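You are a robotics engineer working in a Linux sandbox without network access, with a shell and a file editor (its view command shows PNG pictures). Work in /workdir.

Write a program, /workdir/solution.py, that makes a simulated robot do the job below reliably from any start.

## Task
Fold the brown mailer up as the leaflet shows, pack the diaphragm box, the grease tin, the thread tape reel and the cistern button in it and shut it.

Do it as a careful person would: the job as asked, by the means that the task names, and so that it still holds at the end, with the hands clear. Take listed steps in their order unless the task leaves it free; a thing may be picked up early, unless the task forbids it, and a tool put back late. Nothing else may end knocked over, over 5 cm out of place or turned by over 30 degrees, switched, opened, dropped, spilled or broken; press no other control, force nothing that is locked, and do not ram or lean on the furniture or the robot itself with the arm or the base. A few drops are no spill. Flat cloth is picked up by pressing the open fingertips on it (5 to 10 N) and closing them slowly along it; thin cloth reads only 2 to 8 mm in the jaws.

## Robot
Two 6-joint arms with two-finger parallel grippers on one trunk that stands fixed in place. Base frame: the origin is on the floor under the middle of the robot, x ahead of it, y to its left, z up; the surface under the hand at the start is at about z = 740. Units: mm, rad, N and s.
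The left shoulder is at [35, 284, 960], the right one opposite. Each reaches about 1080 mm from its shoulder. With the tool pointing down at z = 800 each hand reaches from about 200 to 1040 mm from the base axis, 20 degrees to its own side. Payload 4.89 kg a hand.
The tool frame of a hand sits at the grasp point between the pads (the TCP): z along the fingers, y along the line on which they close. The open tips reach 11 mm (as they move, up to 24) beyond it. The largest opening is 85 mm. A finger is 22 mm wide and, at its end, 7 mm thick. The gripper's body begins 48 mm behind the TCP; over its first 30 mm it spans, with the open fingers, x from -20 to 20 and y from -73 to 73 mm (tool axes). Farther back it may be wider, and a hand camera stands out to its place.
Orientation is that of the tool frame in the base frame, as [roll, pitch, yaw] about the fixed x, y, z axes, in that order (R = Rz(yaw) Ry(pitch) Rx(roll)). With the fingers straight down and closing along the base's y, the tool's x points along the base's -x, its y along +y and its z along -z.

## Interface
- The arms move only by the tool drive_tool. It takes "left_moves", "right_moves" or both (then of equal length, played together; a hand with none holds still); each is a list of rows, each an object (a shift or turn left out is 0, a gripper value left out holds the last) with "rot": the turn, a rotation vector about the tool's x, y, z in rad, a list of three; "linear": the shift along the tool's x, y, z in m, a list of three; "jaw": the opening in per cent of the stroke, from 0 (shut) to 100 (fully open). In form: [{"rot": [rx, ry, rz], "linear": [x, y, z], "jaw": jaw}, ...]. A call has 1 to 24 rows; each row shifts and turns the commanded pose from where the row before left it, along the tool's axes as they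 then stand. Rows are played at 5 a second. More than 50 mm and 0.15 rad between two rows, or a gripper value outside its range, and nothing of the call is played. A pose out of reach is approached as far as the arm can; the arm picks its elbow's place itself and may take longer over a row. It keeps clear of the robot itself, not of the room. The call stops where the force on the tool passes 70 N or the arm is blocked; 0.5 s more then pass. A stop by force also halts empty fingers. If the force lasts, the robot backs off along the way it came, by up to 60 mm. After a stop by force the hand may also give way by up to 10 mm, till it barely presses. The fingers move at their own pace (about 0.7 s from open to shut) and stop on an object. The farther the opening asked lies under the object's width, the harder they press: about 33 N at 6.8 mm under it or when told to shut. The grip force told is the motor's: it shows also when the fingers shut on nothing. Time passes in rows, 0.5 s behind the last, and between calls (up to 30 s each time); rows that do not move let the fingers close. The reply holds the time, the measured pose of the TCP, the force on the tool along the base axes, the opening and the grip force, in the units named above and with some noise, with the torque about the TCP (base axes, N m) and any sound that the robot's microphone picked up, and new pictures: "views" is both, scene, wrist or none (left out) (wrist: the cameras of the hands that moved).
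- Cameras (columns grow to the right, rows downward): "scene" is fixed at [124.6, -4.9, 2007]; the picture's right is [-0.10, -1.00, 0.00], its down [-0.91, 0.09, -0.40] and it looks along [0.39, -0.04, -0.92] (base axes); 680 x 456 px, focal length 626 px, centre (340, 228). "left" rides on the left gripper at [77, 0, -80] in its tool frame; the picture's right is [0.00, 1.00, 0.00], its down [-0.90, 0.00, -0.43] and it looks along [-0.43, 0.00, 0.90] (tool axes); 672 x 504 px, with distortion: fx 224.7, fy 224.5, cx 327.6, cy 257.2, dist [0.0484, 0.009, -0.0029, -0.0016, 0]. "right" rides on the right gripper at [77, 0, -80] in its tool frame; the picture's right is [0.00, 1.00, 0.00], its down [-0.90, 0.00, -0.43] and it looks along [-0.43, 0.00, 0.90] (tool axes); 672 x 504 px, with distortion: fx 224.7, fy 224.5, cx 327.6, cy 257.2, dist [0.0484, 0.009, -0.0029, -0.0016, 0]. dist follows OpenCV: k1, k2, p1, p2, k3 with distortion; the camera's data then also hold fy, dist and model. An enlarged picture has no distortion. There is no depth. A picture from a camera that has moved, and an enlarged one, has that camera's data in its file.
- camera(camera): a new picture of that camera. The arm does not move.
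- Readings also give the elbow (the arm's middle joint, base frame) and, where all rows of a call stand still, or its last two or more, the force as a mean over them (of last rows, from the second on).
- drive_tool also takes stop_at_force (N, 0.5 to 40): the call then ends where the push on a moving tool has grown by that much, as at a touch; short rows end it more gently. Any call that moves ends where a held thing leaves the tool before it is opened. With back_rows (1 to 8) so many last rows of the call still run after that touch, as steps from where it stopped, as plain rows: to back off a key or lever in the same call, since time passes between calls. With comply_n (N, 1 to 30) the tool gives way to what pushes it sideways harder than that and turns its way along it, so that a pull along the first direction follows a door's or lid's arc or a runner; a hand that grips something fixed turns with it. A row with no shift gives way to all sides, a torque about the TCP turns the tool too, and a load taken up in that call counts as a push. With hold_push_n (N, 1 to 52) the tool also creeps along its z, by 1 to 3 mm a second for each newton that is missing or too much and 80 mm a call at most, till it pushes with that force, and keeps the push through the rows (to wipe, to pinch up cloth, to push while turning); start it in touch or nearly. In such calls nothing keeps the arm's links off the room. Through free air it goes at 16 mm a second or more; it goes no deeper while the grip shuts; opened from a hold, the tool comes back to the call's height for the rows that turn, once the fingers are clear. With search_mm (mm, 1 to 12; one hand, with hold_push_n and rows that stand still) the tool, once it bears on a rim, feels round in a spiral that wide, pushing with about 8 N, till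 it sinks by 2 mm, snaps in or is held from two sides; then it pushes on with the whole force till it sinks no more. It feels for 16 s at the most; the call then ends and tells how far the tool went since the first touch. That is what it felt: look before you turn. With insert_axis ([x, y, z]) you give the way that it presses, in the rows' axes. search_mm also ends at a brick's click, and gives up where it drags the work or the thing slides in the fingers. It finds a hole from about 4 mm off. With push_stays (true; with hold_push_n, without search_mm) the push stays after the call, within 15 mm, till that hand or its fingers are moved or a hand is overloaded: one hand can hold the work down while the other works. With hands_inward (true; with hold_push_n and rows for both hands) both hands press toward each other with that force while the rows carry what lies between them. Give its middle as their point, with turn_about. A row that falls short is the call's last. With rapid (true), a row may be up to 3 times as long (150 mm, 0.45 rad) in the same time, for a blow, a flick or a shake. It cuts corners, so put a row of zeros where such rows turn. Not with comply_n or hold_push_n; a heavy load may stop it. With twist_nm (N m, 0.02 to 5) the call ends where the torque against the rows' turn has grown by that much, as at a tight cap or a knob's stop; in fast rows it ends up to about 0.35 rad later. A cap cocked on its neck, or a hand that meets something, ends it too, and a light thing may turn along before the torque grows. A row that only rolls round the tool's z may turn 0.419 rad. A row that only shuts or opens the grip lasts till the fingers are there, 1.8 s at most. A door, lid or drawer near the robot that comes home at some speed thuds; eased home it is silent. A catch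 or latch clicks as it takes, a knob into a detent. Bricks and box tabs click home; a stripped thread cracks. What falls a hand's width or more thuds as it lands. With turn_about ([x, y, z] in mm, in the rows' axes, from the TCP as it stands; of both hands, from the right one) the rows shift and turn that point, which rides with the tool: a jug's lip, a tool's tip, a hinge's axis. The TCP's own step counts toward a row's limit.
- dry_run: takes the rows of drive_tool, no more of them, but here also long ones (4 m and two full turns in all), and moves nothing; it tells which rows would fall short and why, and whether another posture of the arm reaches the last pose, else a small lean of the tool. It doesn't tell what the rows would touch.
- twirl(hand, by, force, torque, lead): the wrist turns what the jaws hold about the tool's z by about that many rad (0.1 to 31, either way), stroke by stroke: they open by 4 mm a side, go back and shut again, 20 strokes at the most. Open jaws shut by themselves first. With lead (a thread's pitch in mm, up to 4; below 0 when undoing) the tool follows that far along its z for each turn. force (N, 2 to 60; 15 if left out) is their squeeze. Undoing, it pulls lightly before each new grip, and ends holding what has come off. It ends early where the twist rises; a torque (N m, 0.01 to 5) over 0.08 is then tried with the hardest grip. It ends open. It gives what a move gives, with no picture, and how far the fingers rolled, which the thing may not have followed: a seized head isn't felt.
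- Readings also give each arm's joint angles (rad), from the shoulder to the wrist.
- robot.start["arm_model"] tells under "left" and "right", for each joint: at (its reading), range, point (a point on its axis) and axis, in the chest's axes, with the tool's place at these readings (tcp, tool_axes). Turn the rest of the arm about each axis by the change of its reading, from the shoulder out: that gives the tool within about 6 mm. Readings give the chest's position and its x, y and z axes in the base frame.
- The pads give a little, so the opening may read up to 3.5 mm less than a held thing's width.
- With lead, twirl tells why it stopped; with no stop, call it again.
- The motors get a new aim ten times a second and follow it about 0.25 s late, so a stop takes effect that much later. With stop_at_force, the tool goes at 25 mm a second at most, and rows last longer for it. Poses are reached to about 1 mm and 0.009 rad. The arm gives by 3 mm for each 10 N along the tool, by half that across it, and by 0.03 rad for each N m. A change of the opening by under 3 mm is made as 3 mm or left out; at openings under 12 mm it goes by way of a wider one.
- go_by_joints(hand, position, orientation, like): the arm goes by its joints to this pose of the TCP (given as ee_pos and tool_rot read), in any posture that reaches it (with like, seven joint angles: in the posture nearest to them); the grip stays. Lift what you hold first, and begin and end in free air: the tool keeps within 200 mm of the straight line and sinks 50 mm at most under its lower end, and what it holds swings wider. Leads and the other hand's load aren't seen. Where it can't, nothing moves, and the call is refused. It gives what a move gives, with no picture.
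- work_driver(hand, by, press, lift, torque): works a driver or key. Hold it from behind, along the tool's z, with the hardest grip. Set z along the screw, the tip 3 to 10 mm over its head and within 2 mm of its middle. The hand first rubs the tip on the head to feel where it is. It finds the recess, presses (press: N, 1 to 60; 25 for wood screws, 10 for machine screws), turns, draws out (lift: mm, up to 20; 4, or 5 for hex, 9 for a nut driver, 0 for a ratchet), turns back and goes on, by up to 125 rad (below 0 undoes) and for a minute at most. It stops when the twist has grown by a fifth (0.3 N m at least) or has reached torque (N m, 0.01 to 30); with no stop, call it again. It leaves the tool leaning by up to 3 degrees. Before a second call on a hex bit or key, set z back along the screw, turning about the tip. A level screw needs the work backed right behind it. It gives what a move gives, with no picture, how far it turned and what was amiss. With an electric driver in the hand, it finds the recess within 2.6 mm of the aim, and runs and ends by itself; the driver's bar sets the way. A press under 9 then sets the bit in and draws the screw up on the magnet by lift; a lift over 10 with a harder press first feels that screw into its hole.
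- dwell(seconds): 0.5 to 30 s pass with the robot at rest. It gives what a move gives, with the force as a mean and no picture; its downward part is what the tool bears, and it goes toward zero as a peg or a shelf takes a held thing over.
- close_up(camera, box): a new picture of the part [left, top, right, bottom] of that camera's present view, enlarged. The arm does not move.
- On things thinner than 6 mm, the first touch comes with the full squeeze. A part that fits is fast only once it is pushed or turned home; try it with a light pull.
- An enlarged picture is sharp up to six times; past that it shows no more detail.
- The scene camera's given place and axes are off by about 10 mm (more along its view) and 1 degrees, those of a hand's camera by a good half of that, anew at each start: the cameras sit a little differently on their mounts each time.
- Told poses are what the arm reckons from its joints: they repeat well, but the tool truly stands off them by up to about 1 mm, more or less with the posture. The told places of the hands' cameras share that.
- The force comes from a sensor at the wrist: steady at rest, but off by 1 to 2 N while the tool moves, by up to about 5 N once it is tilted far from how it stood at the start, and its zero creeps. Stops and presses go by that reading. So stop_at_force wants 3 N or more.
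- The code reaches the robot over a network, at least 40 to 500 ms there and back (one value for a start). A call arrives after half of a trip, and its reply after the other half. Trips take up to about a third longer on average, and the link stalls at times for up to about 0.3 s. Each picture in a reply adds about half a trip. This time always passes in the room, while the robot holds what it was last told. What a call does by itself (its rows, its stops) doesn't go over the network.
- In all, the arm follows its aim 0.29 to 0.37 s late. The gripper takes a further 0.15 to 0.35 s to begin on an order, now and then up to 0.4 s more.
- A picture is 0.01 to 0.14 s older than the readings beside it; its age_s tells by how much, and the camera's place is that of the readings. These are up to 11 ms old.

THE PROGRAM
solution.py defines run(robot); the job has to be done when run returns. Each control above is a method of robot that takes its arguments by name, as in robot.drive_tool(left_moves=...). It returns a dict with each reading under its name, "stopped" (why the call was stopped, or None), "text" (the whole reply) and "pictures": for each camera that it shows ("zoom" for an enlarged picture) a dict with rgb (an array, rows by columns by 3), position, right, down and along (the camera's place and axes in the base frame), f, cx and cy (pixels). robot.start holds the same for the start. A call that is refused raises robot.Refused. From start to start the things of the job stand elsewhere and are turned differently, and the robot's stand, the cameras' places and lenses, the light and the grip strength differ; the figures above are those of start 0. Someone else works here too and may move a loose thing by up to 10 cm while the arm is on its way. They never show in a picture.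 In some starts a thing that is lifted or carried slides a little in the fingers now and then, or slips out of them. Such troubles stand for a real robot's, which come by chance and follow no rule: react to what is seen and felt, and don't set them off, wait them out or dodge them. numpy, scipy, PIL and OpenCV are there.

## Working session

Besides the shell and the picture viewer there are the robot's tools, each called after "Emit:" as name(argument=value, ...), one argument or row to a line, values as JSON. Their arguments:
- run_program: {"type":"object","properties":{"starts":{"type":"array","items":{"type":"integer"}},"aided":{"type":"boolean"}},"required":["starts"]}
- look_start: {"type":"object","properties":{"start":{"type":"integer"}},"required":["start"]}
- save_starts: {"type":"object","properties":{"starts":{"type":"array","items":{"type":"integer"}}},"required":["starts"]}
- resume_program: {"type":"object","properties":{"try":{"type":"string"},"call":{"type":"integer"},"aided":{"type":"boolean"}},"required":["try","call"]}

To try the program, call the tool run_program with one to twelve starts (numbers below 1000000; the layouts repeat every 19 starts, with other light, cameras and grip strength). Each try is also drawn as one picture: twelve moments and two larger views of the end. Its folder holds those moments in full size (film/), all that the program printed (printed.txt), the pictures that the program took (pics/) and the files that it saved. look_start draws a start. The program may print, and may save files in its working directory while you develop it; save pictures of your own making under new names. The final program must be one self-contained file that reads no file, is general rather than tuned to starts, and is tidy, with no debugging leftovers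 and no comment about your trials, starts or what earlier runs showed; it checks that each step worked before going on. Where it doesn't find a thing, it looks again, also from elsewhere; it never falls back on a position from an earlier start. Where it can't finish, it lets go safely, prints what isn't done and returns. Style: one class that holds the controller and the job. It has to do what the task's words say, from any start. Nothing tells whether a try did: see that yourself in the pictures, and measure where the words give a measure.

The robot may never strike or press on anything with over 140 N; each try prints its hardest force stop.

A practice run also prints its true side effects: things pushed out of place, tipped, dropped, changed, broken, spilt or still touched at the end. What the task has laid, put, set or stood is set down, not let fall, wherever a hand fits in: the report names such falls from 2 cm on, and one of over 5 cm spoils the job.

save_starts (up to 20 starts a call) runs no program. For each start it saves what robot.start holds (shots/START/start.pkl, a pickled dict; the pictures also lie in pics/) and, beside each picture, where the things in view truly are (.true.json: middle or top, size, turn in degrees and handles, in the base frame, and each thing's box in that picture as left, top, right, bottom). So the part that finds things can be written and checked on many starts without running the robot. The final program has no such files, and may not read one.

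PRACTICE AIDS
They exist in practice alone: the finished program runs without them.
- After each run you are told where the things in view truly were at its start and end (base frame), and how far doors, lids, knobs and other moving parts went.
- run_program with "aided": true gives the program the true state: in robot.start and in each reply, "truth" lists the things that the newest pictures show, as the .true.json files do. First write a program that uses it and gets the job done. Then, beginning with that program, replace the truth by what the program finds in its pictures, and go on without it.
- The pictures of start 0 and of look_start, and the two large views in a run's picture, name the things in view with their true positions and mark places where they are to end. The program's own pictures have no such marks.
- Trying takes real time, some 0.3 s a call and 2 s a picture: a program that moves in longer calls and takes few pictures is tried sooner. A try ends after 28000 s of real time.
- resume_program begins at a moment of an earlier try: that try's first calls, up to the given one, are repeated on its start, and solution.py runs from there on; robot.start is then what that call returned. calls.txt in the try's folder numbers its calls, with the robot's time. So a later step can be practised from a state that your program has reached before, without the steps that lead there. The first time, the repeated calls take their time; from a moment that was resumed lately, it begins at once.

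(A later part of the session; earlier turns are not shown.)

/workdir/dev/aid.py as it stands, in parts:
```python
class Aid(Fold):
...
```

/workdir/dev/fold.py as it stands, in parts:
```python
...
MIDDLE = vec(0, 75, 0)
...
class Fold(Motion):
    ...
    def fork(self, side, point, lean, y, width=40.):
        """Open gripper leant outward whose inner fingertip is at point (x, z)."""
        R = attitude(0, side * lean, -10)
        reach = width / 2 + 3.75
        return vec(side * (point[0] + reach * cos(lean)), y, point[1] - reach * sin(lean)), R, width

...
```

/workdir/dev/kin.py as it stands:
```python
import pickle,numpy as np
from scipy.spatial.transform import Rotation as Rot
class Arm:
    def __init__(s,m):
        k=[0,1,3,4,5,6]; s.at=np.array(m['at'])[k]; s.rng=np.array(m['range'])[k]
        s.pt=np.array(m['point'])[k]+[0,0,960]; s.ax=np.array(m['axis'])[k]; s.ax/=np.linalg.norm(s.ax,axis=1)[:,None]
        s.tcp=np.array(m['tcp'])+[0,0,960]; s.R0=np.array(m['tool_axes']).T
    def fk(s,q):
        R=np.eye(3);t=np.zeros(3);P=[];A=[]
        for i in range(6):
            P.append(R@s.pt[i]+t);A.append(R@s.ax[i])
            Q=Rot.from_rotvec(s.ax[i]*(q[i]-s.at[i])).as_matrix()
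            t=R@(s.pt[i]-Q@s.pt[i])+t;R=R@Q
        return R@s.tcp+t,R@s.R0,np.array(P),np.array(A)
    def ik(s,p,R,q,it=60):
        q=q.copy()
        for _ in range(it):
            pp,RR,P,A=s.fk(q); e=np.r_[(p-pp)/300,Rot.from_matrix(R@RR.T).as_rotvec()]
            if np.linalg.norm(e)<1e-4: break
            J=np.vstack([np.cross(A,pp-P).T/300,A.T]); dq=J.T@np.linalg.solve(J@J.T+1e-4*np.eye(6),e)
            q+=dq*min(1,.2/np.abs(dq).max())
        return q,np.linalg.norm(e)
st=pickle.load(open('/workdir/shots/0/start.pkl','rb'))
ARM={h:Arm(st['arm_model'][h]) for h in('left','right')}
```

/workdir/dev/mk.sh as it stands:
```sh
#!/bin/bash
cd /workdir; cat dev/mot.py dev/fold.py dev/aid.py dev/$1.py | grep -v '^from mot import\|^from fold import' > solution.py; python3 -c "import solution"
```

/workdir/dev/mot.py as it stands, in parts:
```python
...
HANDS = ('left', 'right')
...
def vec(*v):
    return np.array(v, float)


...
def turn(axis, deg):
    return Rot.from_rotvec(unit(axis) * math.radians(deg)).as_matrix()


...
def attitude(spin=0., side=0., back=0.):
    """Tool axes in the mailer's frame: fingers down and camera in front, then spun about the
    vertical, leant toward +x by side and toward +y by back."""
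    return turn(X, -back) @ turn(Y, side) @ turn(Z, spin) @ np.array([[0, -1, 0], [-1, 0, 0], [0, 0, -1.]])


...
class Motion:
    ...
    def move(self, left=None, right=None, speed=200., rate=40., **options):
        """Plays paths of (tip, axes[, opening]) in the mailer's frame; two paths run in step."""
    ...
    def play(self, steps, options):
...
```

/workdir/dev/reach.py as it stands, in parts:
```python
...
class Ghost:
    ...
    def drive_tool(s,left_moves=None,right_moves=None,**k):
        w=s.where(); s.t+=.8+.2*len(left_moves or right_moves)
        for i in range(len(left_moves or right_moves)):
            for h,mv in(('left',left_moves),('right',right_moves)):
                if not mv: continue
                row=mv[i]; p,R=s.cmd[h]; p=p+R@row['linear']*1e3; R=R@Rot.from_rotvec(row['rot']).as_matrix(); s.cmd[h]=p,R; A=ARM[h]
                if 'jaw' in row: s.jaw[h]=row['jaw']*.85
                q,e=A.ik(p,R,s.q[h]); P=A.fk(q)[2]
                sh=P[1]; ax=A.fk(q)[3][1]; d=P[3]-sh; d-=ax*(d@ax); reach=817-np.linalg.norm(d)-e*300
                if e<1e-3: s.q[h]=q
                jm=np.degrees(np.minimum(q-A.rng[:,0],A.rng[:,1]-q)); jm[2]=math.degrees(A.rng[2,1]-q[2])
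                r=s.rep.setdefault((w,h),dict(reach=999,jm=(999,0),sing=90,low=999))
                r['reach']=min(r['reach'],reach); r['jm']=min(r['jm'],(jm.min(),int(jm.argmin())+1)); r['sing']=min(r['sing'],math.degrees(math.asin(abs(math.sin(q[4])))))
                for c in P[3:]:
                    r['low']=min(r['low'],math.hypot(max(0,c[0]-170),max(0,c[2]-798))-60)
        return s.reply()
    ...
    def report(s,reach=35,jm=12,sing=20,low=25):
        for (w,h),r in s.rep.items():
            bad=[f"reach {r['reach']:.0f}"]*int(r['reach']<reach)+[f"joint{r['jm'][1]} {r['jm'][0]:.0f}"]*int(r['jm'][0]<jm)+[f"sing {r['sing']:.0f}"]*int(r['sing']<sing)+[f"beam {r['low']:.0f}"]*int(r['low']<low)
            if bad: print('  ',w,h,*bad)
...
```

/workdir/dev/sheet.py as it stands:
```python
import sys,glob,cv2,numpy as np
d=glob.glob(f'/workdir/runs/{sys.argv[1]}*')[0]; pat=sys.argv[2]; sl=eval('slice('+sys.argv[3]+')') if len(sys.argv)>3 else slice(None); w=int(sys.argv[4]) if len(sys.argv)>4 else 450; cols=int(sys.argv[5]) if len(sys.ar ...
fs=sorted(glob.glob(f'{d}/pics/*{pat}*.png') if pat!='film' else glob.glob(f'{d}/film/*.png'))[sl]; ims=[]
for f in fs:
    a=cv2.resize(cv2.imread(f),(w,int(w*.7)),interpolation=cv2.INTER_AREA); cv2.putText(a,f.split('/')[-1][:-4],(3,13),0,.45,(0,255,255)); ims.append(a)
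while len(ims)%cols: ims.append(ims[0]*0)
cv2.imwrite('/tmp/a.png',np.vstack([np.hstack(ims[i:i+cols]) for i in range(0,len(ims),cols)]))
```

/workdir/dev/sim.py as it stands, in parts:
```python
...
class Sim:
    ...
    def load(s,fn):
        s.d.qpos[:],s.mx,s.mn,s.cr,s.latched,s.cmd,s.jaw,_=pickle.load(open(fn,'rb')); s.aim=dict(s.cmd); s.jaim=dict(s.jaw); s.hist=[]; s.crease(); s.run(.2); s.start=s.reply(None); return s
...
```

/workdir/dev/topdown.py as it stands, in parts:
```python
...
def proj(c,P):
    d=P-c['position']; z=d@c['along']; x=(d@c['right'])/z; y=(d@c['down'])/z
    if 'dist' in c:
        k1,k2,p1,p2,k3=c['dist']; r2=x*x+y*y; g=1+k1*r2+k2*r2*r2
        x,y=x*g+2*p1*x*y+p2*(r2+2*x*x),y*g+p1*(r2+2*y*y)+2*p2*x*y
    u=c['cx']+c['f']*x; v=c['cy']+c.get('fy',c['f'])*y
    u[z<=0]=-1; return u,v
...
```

```bash
cd /workdir; python3 dev/sheet.py 036 zoom "3,None" 420 3
```

```text
(no output)
```

View /tmp/a.png

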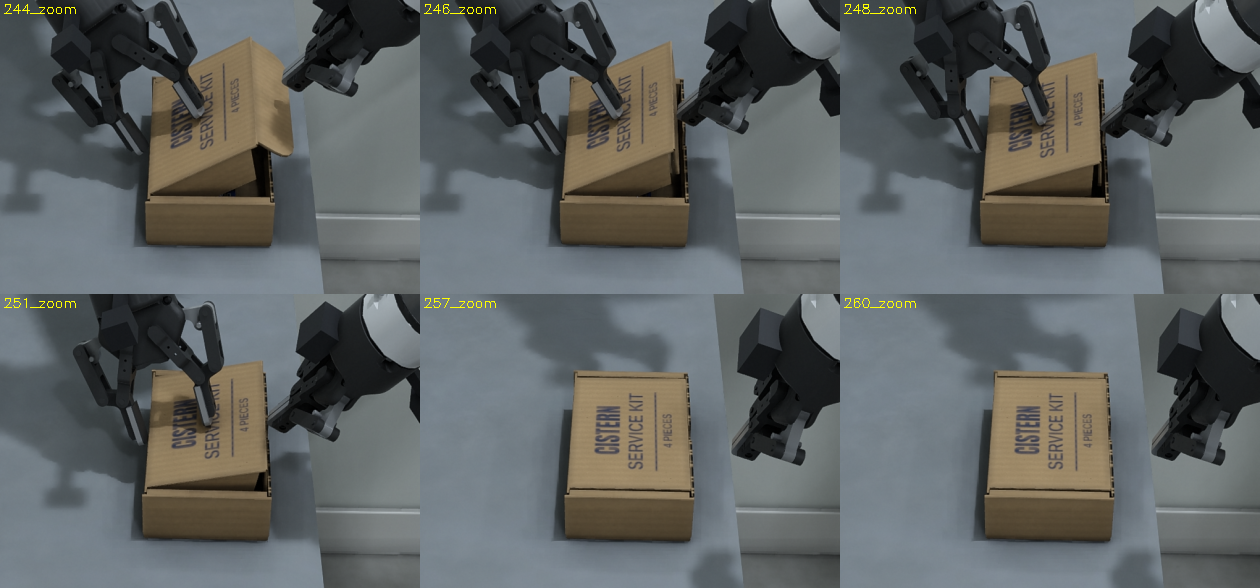

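```bash
cd /workdir
cp dev/fold.py dev/fold_run36.py; cat dev/topdown.py; python3 - <<'E'
import pickle,json,numpy as np
for i in range(19):
    T={}
    for c in ('scene','left','right'):
        for t in json.load(open(f'/workdir/shots/{i}/pics/000_{c}.true.json'))['things']: T[t['name']]=t
    s=pickle.load(open(f'/workdir/shots/{i}/start.pkl','rb')); p=s['pictures']['left']
    print(i,*[f"{n[:3]}({T[n]['centre'][0]:.0f},{T[n]['centre'][1]:.0f},{T[n]['yaw']:.0f})" if n in T else n+'?' for n in ('brown mailer','diaphragm box','grease tin','thread tape reel','cistern button')],T['brown mailer']['foot_top_z'],T['brown mailer']['size'],[p[k] for k in ('cx','cy','fy')],p['dist'][0])
print({k:v for k,v in p.items() if k!='rgb'})
E
```

```text
import pickle,numpy as np,cv2
def proj(c,P):
    d=P-c['position']; z=d@c['along']; x=(d@c['right'])/z; y=(d@c['down'])/z
    if 'dist' in c:
        k1,k2,p1,p2,k3=c['dist']; r2=x*x+y*y; g=1+k1*r2+k2*r2*r2
        x,y=x*g+2*p1*x*y+p2*(r2+2*x*x),y*g+p1*(r2+2*y*y)+2*p2*x*y
    u=c['cx']+c['f']*x; v=c['cy']+c.get('fy',c['f'])*y
    u[z<=0]=-1; return u,v
if __name__=='__main__':
    S=3.5; xs=np.arange(1300,300,-S); ys=np.arange(700,-700,-S)
    X,Y=np.meshgrid(xs,ys,indexing='ij'); P=np.stack([X,Y,np.full_like(X,740)],-1)
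    ims=[]
    for s in range(19):
        c=pickle.load(open(f'shots/{s}/start.pkl','rb'))['pictures']['scene']
        u,v=proj(c,P); im=cv2.remap(c['rgb'],u.astype('f4'),v.astype('f4'),cv2.INTER_LINEAR)[...,::-1].copy()
        for x in range(400,1300,200): cv2.line(im,(0,int((1300-x)/S)),(12,int((1300-x)/S)),(0,255,255)); cv2.putText(im,str(x),(12,int((1300-x)/S)+4),0,.35,(0,255,255))
        for x in range(400,1300,200):
            for y in range(-600,700,200): cv2.circle(im,(int((700-y)/S),int((1300-x)/S)),1,(0,255,255))
        cv2.putText(im,str(s),(360,20),0,.7,(0,255,0),2); ims.append(im)
    ims.append(ims[0]*0)
    cv2.imwrite('/tmp/td.png',np.vstack([np.hstack(ims[i*5:i*5+5]) for i in range(4)]))
0 bro(535,37,-104) dia(437,273,145) gre(745,180,-62) thr(576,-262,-103) cis(686,-256,-88) [740.0, 743.0] [186.0, 113.0, 3.0] [327.6, 257.2, 224.5] 0.0484
1 bro(685,-229,-106) dia(701,196,27) gre(916,-53,-158) thr(690,-480,-83) cis(772,-492,54) [740.0, 743.0] [186.0, 113.0, 3.0] [327.6, 257.2, 224.5] 0.0484
2 bro(567,23,-58) dia(640,393,-18) gre(547,288,73) thr(582,-389,57) cis(696,-296,82) [740.0, 743.0] [186.0, 113.0, 3.0] [327.6, 257.2, 224.5] 0.0484
3 bro(759,26,-12) dia(674,349,34) gre(535,202,34) thr(602,-330,131) cis(882,-295,41) [740.0, 743.0] [186.0, 113.0, 3.0] [327.6, 257.2, 224.5] 0.0484
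4 bro(694,-13,153) dia(589,301,-40) gre(754,149,95) thr(758,-356,-71) cis(651,-330,-157) [740.0, 743.0] [186.0, 113.0, 3.0] [327.6, 257.2, 224.5] 0.0484
5 bro(736,55,65) dia(511,268,-72) gre(673,355,136) thr(784,-314,-174) cis(764,-197,16) [740.0, 743.0] [186.0, 113.0, 3.0] [327.6, 257.2, 224.5] 0.0484
6 bro(659,110,-76) dia(833,322,-34) gre(541,469,-89) thr(588,-285,-179) cis(568,-124,110) [740.0, 743.0] [186.0, 113.0, 3.0] [327.6, 257.2, 224.5] 0.0484
7 bro(725,99,-115) dia(891,319,-107) gre(655,376,-29) thr(688,-238,136) cis(563,-119,-100) [740.0, 743.0] [186.0, 113.0, 3.0] [327.6, 257.2, 224.5] 0.0484
8 bro(778,-122,77) dia(996,332,-126) gre(792,180,65) thr(644,-346,117) cis(813,-383,97) [740.0, 743.0] [186.0, 113.0, 3.0] [327.6, 257.2, 224.5] 0.0484
9 bro(571,46,-69) dia(614,321,-30) gre(705,270,15) thr(571,-238,-128) cis(740,-180,111) [740.0, 743.0] [186.0, 113.0, 3.0] [327.6, 257.2, 224.5] 0.0484
10 bro(763,157,75) dia(764,400,-170) gre(657,478,-129) thr(571,-207,131) cis(787,-137,175) [740.0, 743.0] [186.0, 113.0, 3.0] [327.6, 257.2, 224.5] 0.0484
11 bro(612,57,-90) dia(563,340,-45) gre(613,461,11) thr(578,-212,-37) cis(480,-148,33) [740.0, 743.0] [186.0, 113.0, 3.0] [327.6, 257.2, 224.5] 0.0484
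12 bro(625,6,-133) dia(695,236,-75) gre(573,292,169) thr(582,-243,117) cis(707,-316,-132) [740.0, 743.0] [186.0, 113.0, 3.0] [327.6, 257.2, 224.5] 0.0484
13 bro(744,148,90) dia(572,350,135) gre(652,369,-75) thr(592,-140,-53) cis(607,-253,26) [740.0, 743.0] [186.0, 113.0, 3.0] [327.6, 257.2, 224.5] 0.0484
14 bro(536,13,-83) dia(611,294,132) gre(477,226,18) thr(580,-389,-153) cis(706,-204,130) [740.0, 743.0] [186.0, 113.0, 3.0] [327.6, 257.2, 224.5] 0.0484
15 bro(652,53,45) dia(588,404,-43) gre(767,320,-39) thr(736,-323,-17) cis(745,-129,138) [740.0, 743.0] [186.0, 113.0, 3.0] [327.6, 257.2, 224.5] 0.0484
16 bro(668,69,153) dia(744,221,110) gre(604,350,-111) thr(786,-165,9) cis(688,-311,122) [740.0, 743.0] [186.0, 113.0, 3.0] [327.6, 257.2, 224.5] 0.0484
17 bro(605,-138,-128) dia(795,137,-149) gre(545,195,-157) thr(525,-441,-56) cis(636,-421,-61) [740.0, 743.0] [186.0, 113.0, 3.0] [327.6, 257.2, 224.5] 0.0484
18 bro(656,37,-76) dia(865,408,-35) gre(636,511,-24) thr(636,-249,114) cis(795,-183,-34) [740.0, 743.0] [186.0, 113.0, 3.0] [327.6, 257.2, 224.5] 0.0484
{'position': array([ 490. ,  288.5, 1109.7]), 'right': array([-0.e+00,  1.e+00, -7.e-04]), 'down': array([9.017e-01, 3.000e-04, 4.322e-01]), 'along': array([ 4.322e-01, -7.000e-04, -9.017e-01]), 'f': 224.7, 'cx': 327.6, 'cy': 257.2, 'fy': 224.5, 'dist': array([ 0.0484,  0.009 , -0.0029, -0.0016,  0.    ]), 'model': 'radial', 'age_s': 0.051}
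```

```bash
cd /workdir; python3 dev/topdown.py; python3 -c "
import cv2;a=cv2.imread('/tmp/td.png');print(a.shape)"
```

```text
(1144, 2000, 3)
```

View /tmp/td.png

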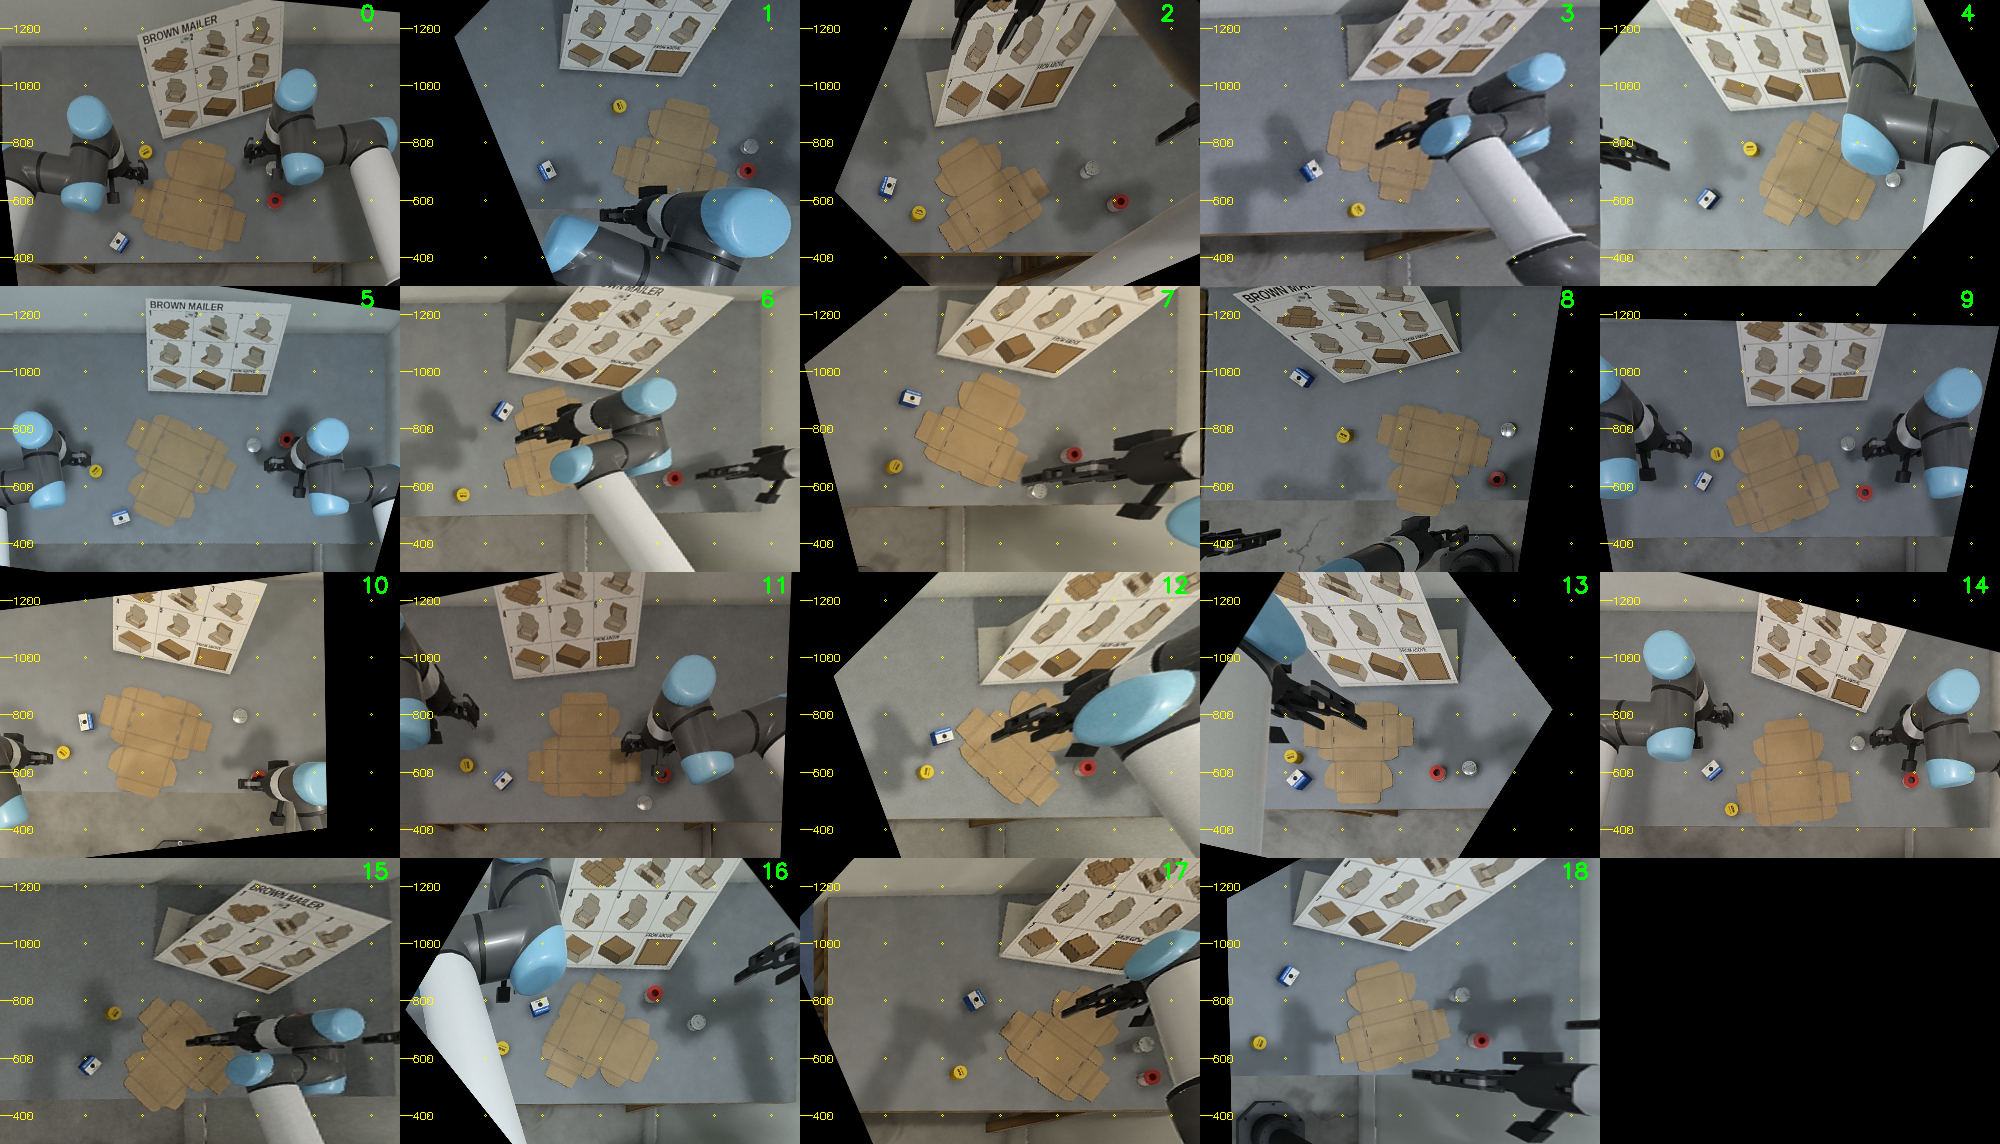

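```bash
cd /workdir; python3 - <<'E'
import cv2,numpy as np
ims=[cv2.imread(f'shots/{s}/pics/000_{h}.png') for s in (7,8,15) for h in ('left','right')]
cv2.imwrite('/tmp/a.png',np.vstack([np.hstack(ims[i:i+2]) for i in (0,2,4)]))
E
```

```text
(no output)
```

View /tmp/a.png

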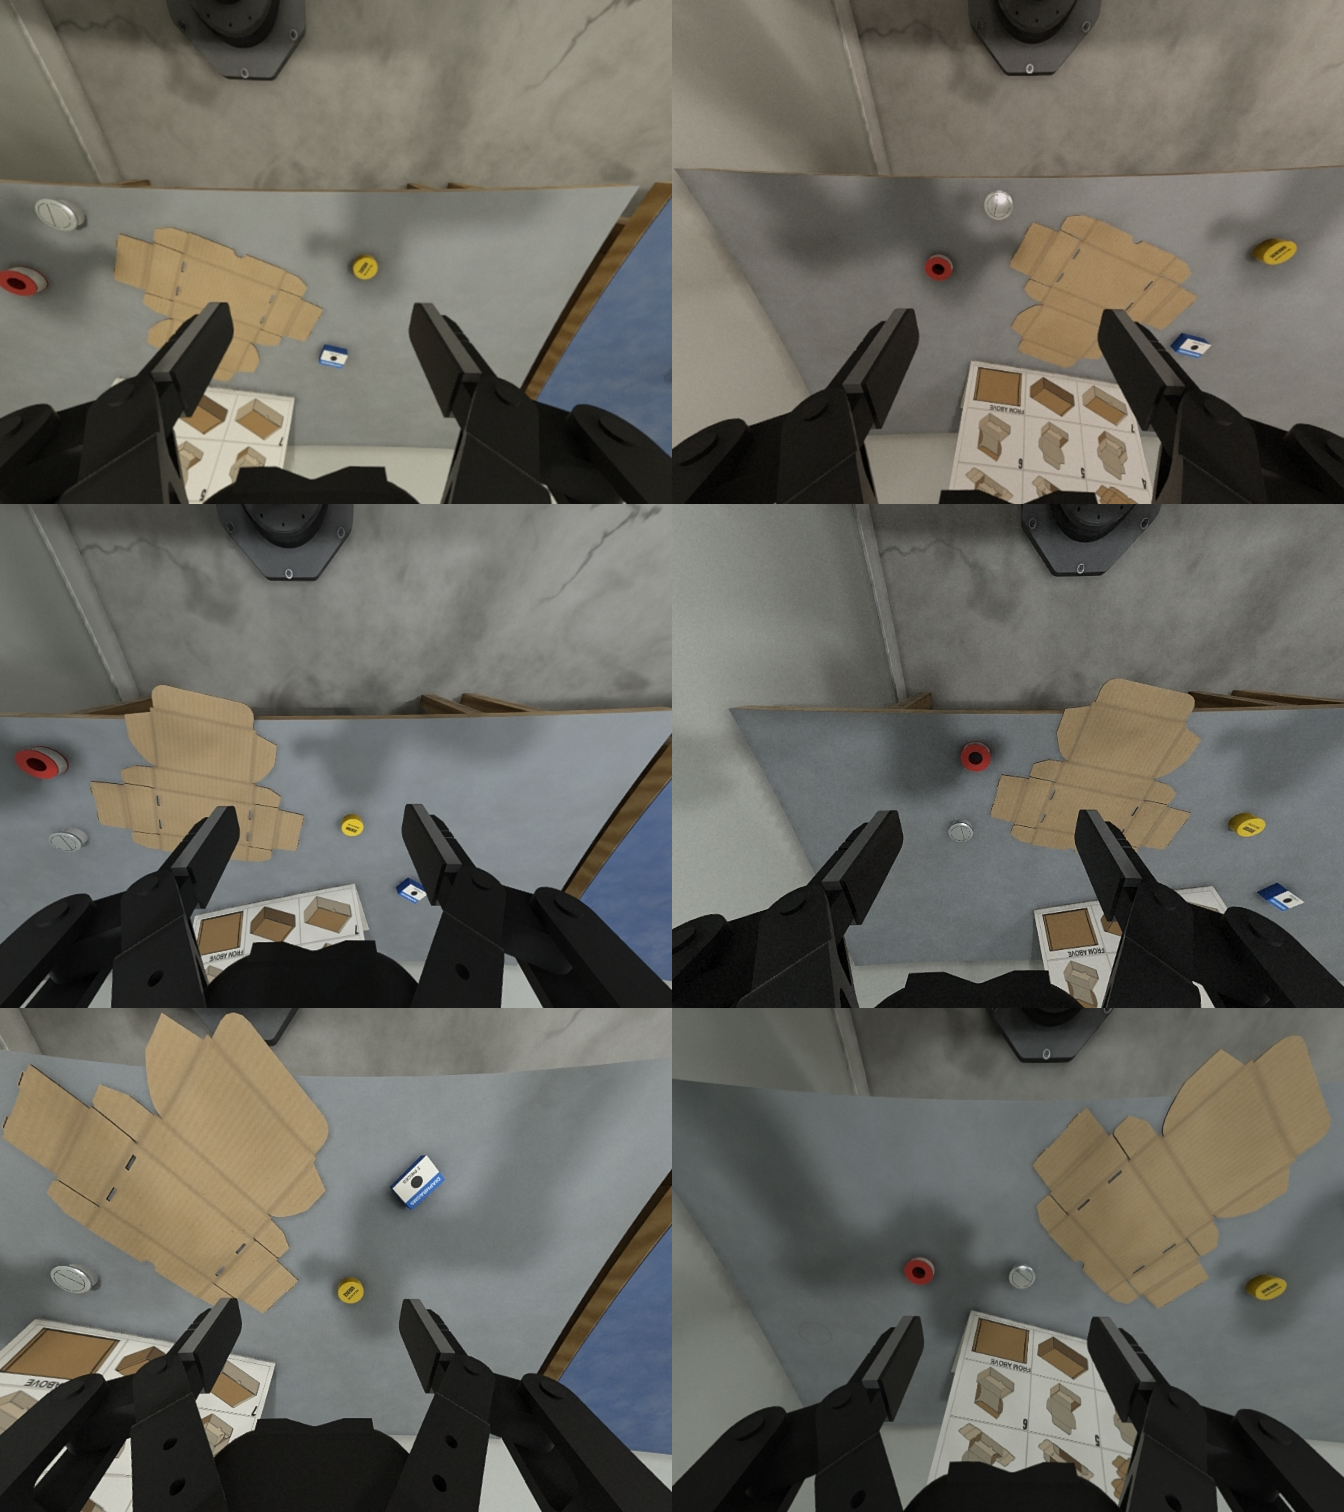

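```bash
cd /workdir; python3 - <<'E'
import sys; sys.path.insert(0,'dev')
from topdown import *
S=4; xs=np.arange(1000,300,-S); ys=np.arange(0,-1000,-S)
X,Y=np.meshgrid(xs,ys,indexing='ij'); P=np.stack([X,Y,np.full_like(X,740)],-1)
ims=[]
for s in range(19):
    c=pickle.load(open(f'shots/{s}/start.pkl','rb'))['pictures']['right']
    u,v=proj(c,P); im=cv2.remap(c['rgb'],u.astype('f4'),v.astype('f4'),cv2.INTER_LINEAR)[...,::-1].copy()
    for y in range(-500,-1000,-100): cv2.line(im,(int(-y/S),165),(int(-y/S),175),(0,255,255)); cv2.putText(im,str(-y//100),(int(-y/S)-3,162),0,.35,(0,255,255))
    for x in range(400,700,100): cv2.line(im,(0,int((1000-x)/S)),(12,int((1000-x)/S)),(0,255,255)); cv2.putText(im,str(x),(12,int((1000-x)/S)+4),0,.35,(0,255,255))
    cv2.putText(im,str(s),(220,20),0,.6,(0,255,0),2); ims.append(im)
ims.append(ims[0]*0)
cv2.imwrite('/tmp/a.png',np.vstack([np.hstack(ims[i*5:i*5+5]) for i in range(4)]))
E
```

```text
(no output)
```

View /tmp/a.png

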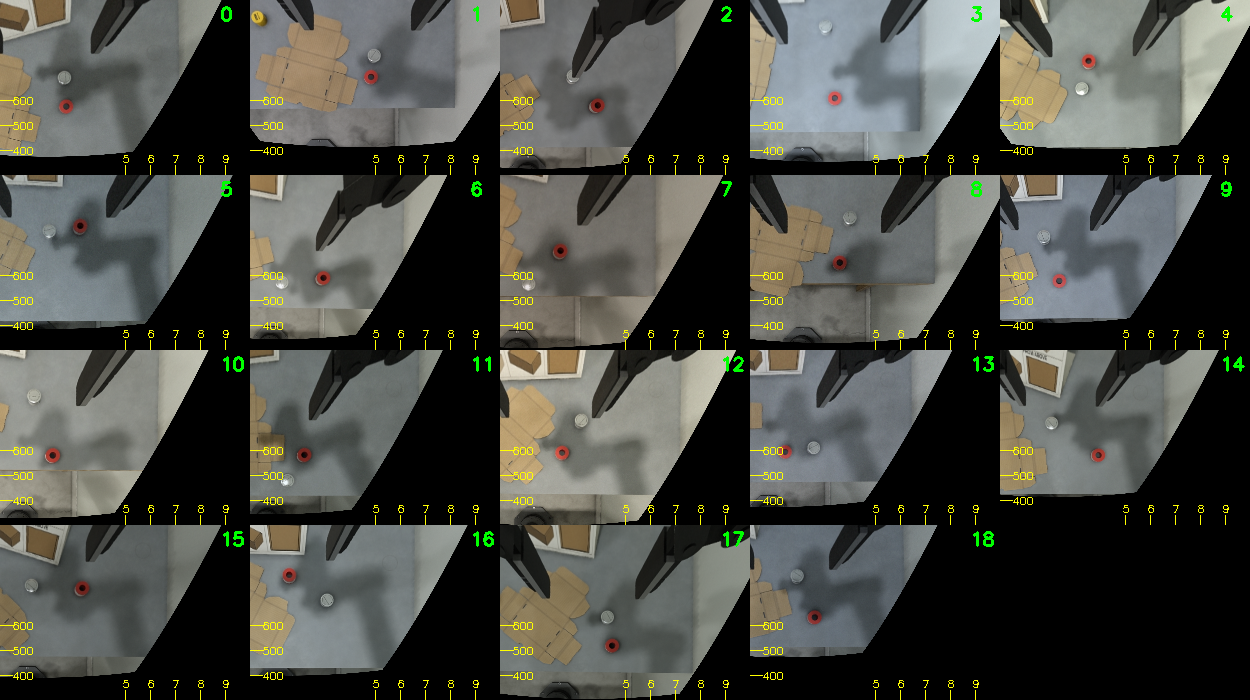

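```bash
cd /workdir; python3 - <<'E'
s=open('dev/reach.py').read()
s=s.replace("sing=90,low=999))","sing=90,low=999,wall=999))")
s=s.replace("                for c in P[3:]:","                ax=A.fk(q)[3]; r['wall']=min(r['wall'],*[c[1]+600-60 for c in (P[3],P[4],P[5],P[5]+R[:,2]*-55,P[4]+ax[4]*55,P[4]-ax[4]*55)])\n                for c in P[3:]:")
s=s.replace("""*int(r['low']<low)""","""*int(r['low']<low)+[f"wall {r['wall']:.0f}"]*int(r['wall']<40)""")
open('dev/reach.py','w').write(s)
E
python3 dev/reach.py "[(360,0),(420,40),(570,40),(570,-60)]"
```

```text
edge 360 y 0 t 361
   fold_front_wall:120 right joint3 12 beam 10
   fold_ears:140 left joint3 10
   fold_ears:140 right joint3 8
   fold_ears:142 right joint3 7
   fold_ears:143 right joint3 9
   fold_ears:150 right joint3 8
   fold_ears:142 left joint3 7
   fold_ears:143 left joint3 9
   fold_ears:150 left joint3 8
   roll_side:175 left joint3 1
   roll_side:175 right joint3 1
   roll_side:178 right joint3 2
   roll_side:183 right joint3 0
   roll_side:185 right joint3 8
   roll_side:178 left joint3 2
   roll_side:183 left joint3 0
   roll_side:185 left joint3 8
   shut:296 left joint3 11
   shut:303 left joint3 12
edge 420 y 40 t 360
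   fold_front_wall:120 right beam 16
   roll_side:175 left joint3 11
   roll_side:175 right joint3 8
   roll_side:178 right joint3 10
   roll_side:183 right joint3 10
   roll_side:178 left joint3 11
   roll_side:183 left joint3 10
edge 570 y 40 t 360
   roll_side:175 right wall 36
   roll_side:178 right wall 38
edge 570 y -60 t 361
   fold_back_wall:82 right wall -11
   fold_back_wall:84 right wall 10
   fold_back_wall:98 right wall 13
   fold_front_wall:117 right wall 34
   fold_ears:146 right wall 29
   roll_side:175 right wall -40
   roll_side:178 right wall -37
   roll_side:183 right wall -5
   crease_lid:258 right wall -21
   crease_lid:259 right wall 23
   crease_lid:269 right wall 9
   fold_wing:245 right wall -3
   fold_wing:246 right wall 27
   crease_lid:272 right wall 13
```

```bash
cd /workdir; cat > /tmp/r.py <<'E'
import sys; sys.path.insert(0,'/workdir/dev')
from reach import *; from fold import *
def margin(hand,edge,y0,tip,R):
    A=ARM[hand]; ax=turn(Z,-90); Rw=ax@R; p=vec(edge+16,y0,740)+ax@tip-Rw[:,2]*24
    q=A.at.copy(); p0,R0=A.fk(q)[:2]; w=Rot.from_matrix(R0.T@Rw).as_rotvec()
    for k in np.linspace(0,1,15): q,e=A.ik(p0+(p-p0)*k,R0@Rot.from_rotvec(w*k).as_matrix(),q)
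    P=A.fk(q)[2]
    return round(164-math.degrees(q[2])), round(math.degrees(q[1])), round(P[3][2]), round(P[3][0]), round(P[4][1])
for hand,s in(('left',-1),('right',1)):
  for lean,back,yaw in((58,-10,0),(58,0,0),(58,0,10),(58,0,20),(50,0,10),(45,0,0),(45,10,0)):
    R=turn(Z,s*yaw)@attitude(0,s*lean,back)
    print(hand,lean,back,yaw,[margin(hand,365,50,vec(s*x,-48,z),R) for x,z in((220,25),(175,-20),(140,70))])
E
python3 /tmp/r.py
```

```text
left 58 -10 0 [(6, 16, 978, 169, 445), (3, 37, 926, 170, 403), (3, 3, 1006, 172, 373)]
left 58 0 0 [(10, 17, 980, 197, 449), (7, 33, 929, 200, 408), (7, 5, 1012, 203, 378)]
left 58 0 10 [(16, 18, 982, 243, 453), (14, 31, 933, 248, 412), (14, 8, 1018, 252, 382)]
left 58 0 20 [(22, 21, 984, 290, 449), (21, 31, 936, 296, 409), (21, 12, 1022, 302, 379)]
left 50 0 10 [(13, 12, 1000, 233, 427), (11, 26, 949, 238, 389), (13, 3, 1032, 244, 361)]
left 45 0 0 [(6, 7, 1005, 188, 406), (4, 27, 951, 193, 371), (7, -3, 1031, 200, 345)]
left 45 10 0 [(12, 10, 1008, 228, 414), (10, 24, 956, 234, 377), (12, 1, 1039, 241, 350)]
right 58 -10 0 [(1, 26, 954, 174, -356), (4, 54, 885, 181, -324), (2, 27, 951, 194, -303)]
right 58 0 0 [(5, 22, 961, 205, -361), (7, 45, 897, 212, -328), (6, 20, 968, 221, -305)]
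right 58 0 10 [(13, 21, 969, 255, -365), (14, 37, 912, 262, -330), (14, 16, 989, 269, -304)]
right 58 0 20 [(20, 22, 975, 305, -362), (20, 34, 922, 313, -325), (21, 16, 1003, 319, -298)]
right 50 0 10 [(11, 16, 983, 248, -346), (12, 33, 925, 258, -313), (14, 12, 1003, 269, -289)]
right 45 0 0 [(5, 15, 979, 206, -332), (7, 37, 918, 221, -303), (9, 12, 995, 237, -281)]
right 45 10 0 [(11, 14, 989, 245, -336), (12, 32, 931, 258, -304), (14, 10, 1010, 270, -281)]
```

```bash
cd /workdir; sed -i 's/R = attitude(0, side \* lean, -10)/R = attitude(0, side * lean, np.interp(lean, (25, 55), (-10, 3)))/' dev/fold.py; python3 dev/reach.py "[(365,50)]"; cat > dev/e13.py <<'E'
def run(robot):
    j = Aid(robot)
    def shot():
        j.play({h: [j.aim[h] + (j.jaw[h],)] * 2 for h in HANDS}, {'views': 'wrist'})
        T = j.now['truth']; T = T['things'] if isinstance(T, dict) else T
        j.T.update({t['name']: t for t in T})
    T = robot.start['truth']; T = T['things'] if isinstance(T, dict) else T
    j.T = {t['name']: t for t in T}
    j.move(*[[((s * 200, 380, 260), attitude(), 0)] for s in (-1, 1)]); shot()
    j.move(*[[((s * 230, 720, 310), attitude(), 0)] for s in (-1, 1)]); shot()
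    t = j.T['brown mailer']
    j.origin = vec(t['centre'][0], t['centre'][1], 740) + turn(Z, t['yaw']) @ MIDDLE
    j.move(*[[((s * 150, 0, 230), attitude(s * 90), 0)] for s in (-1, 1)]); shot()
    j.move(*[[((s * 140, 20, 220), attitude(), 0)] for s in (-1, 1)]); shot()
E
dev/mk.sh e13
```

```text
edge 365 y 50 t 361
   fold_front_wall:120 right beam 14
   fold_ears:140 left joint3 9
   fold_ears:142 right joint3 12
   fold_ears:142 left joint3 4
   fold_ears:143 left joint3 6
   fold_ears:150 left joint3 5
   roll_side:175 left joint3 9
   roll_side:175 right joint3 6
   roll_side:178 right joint3 7
   roll_side:183 right joint3 7
   roll_side:178 left joint3 9
   roll_side:183 left joint3 9
   shut:296 left joint3 6
   shut:303 left joint3 7
```

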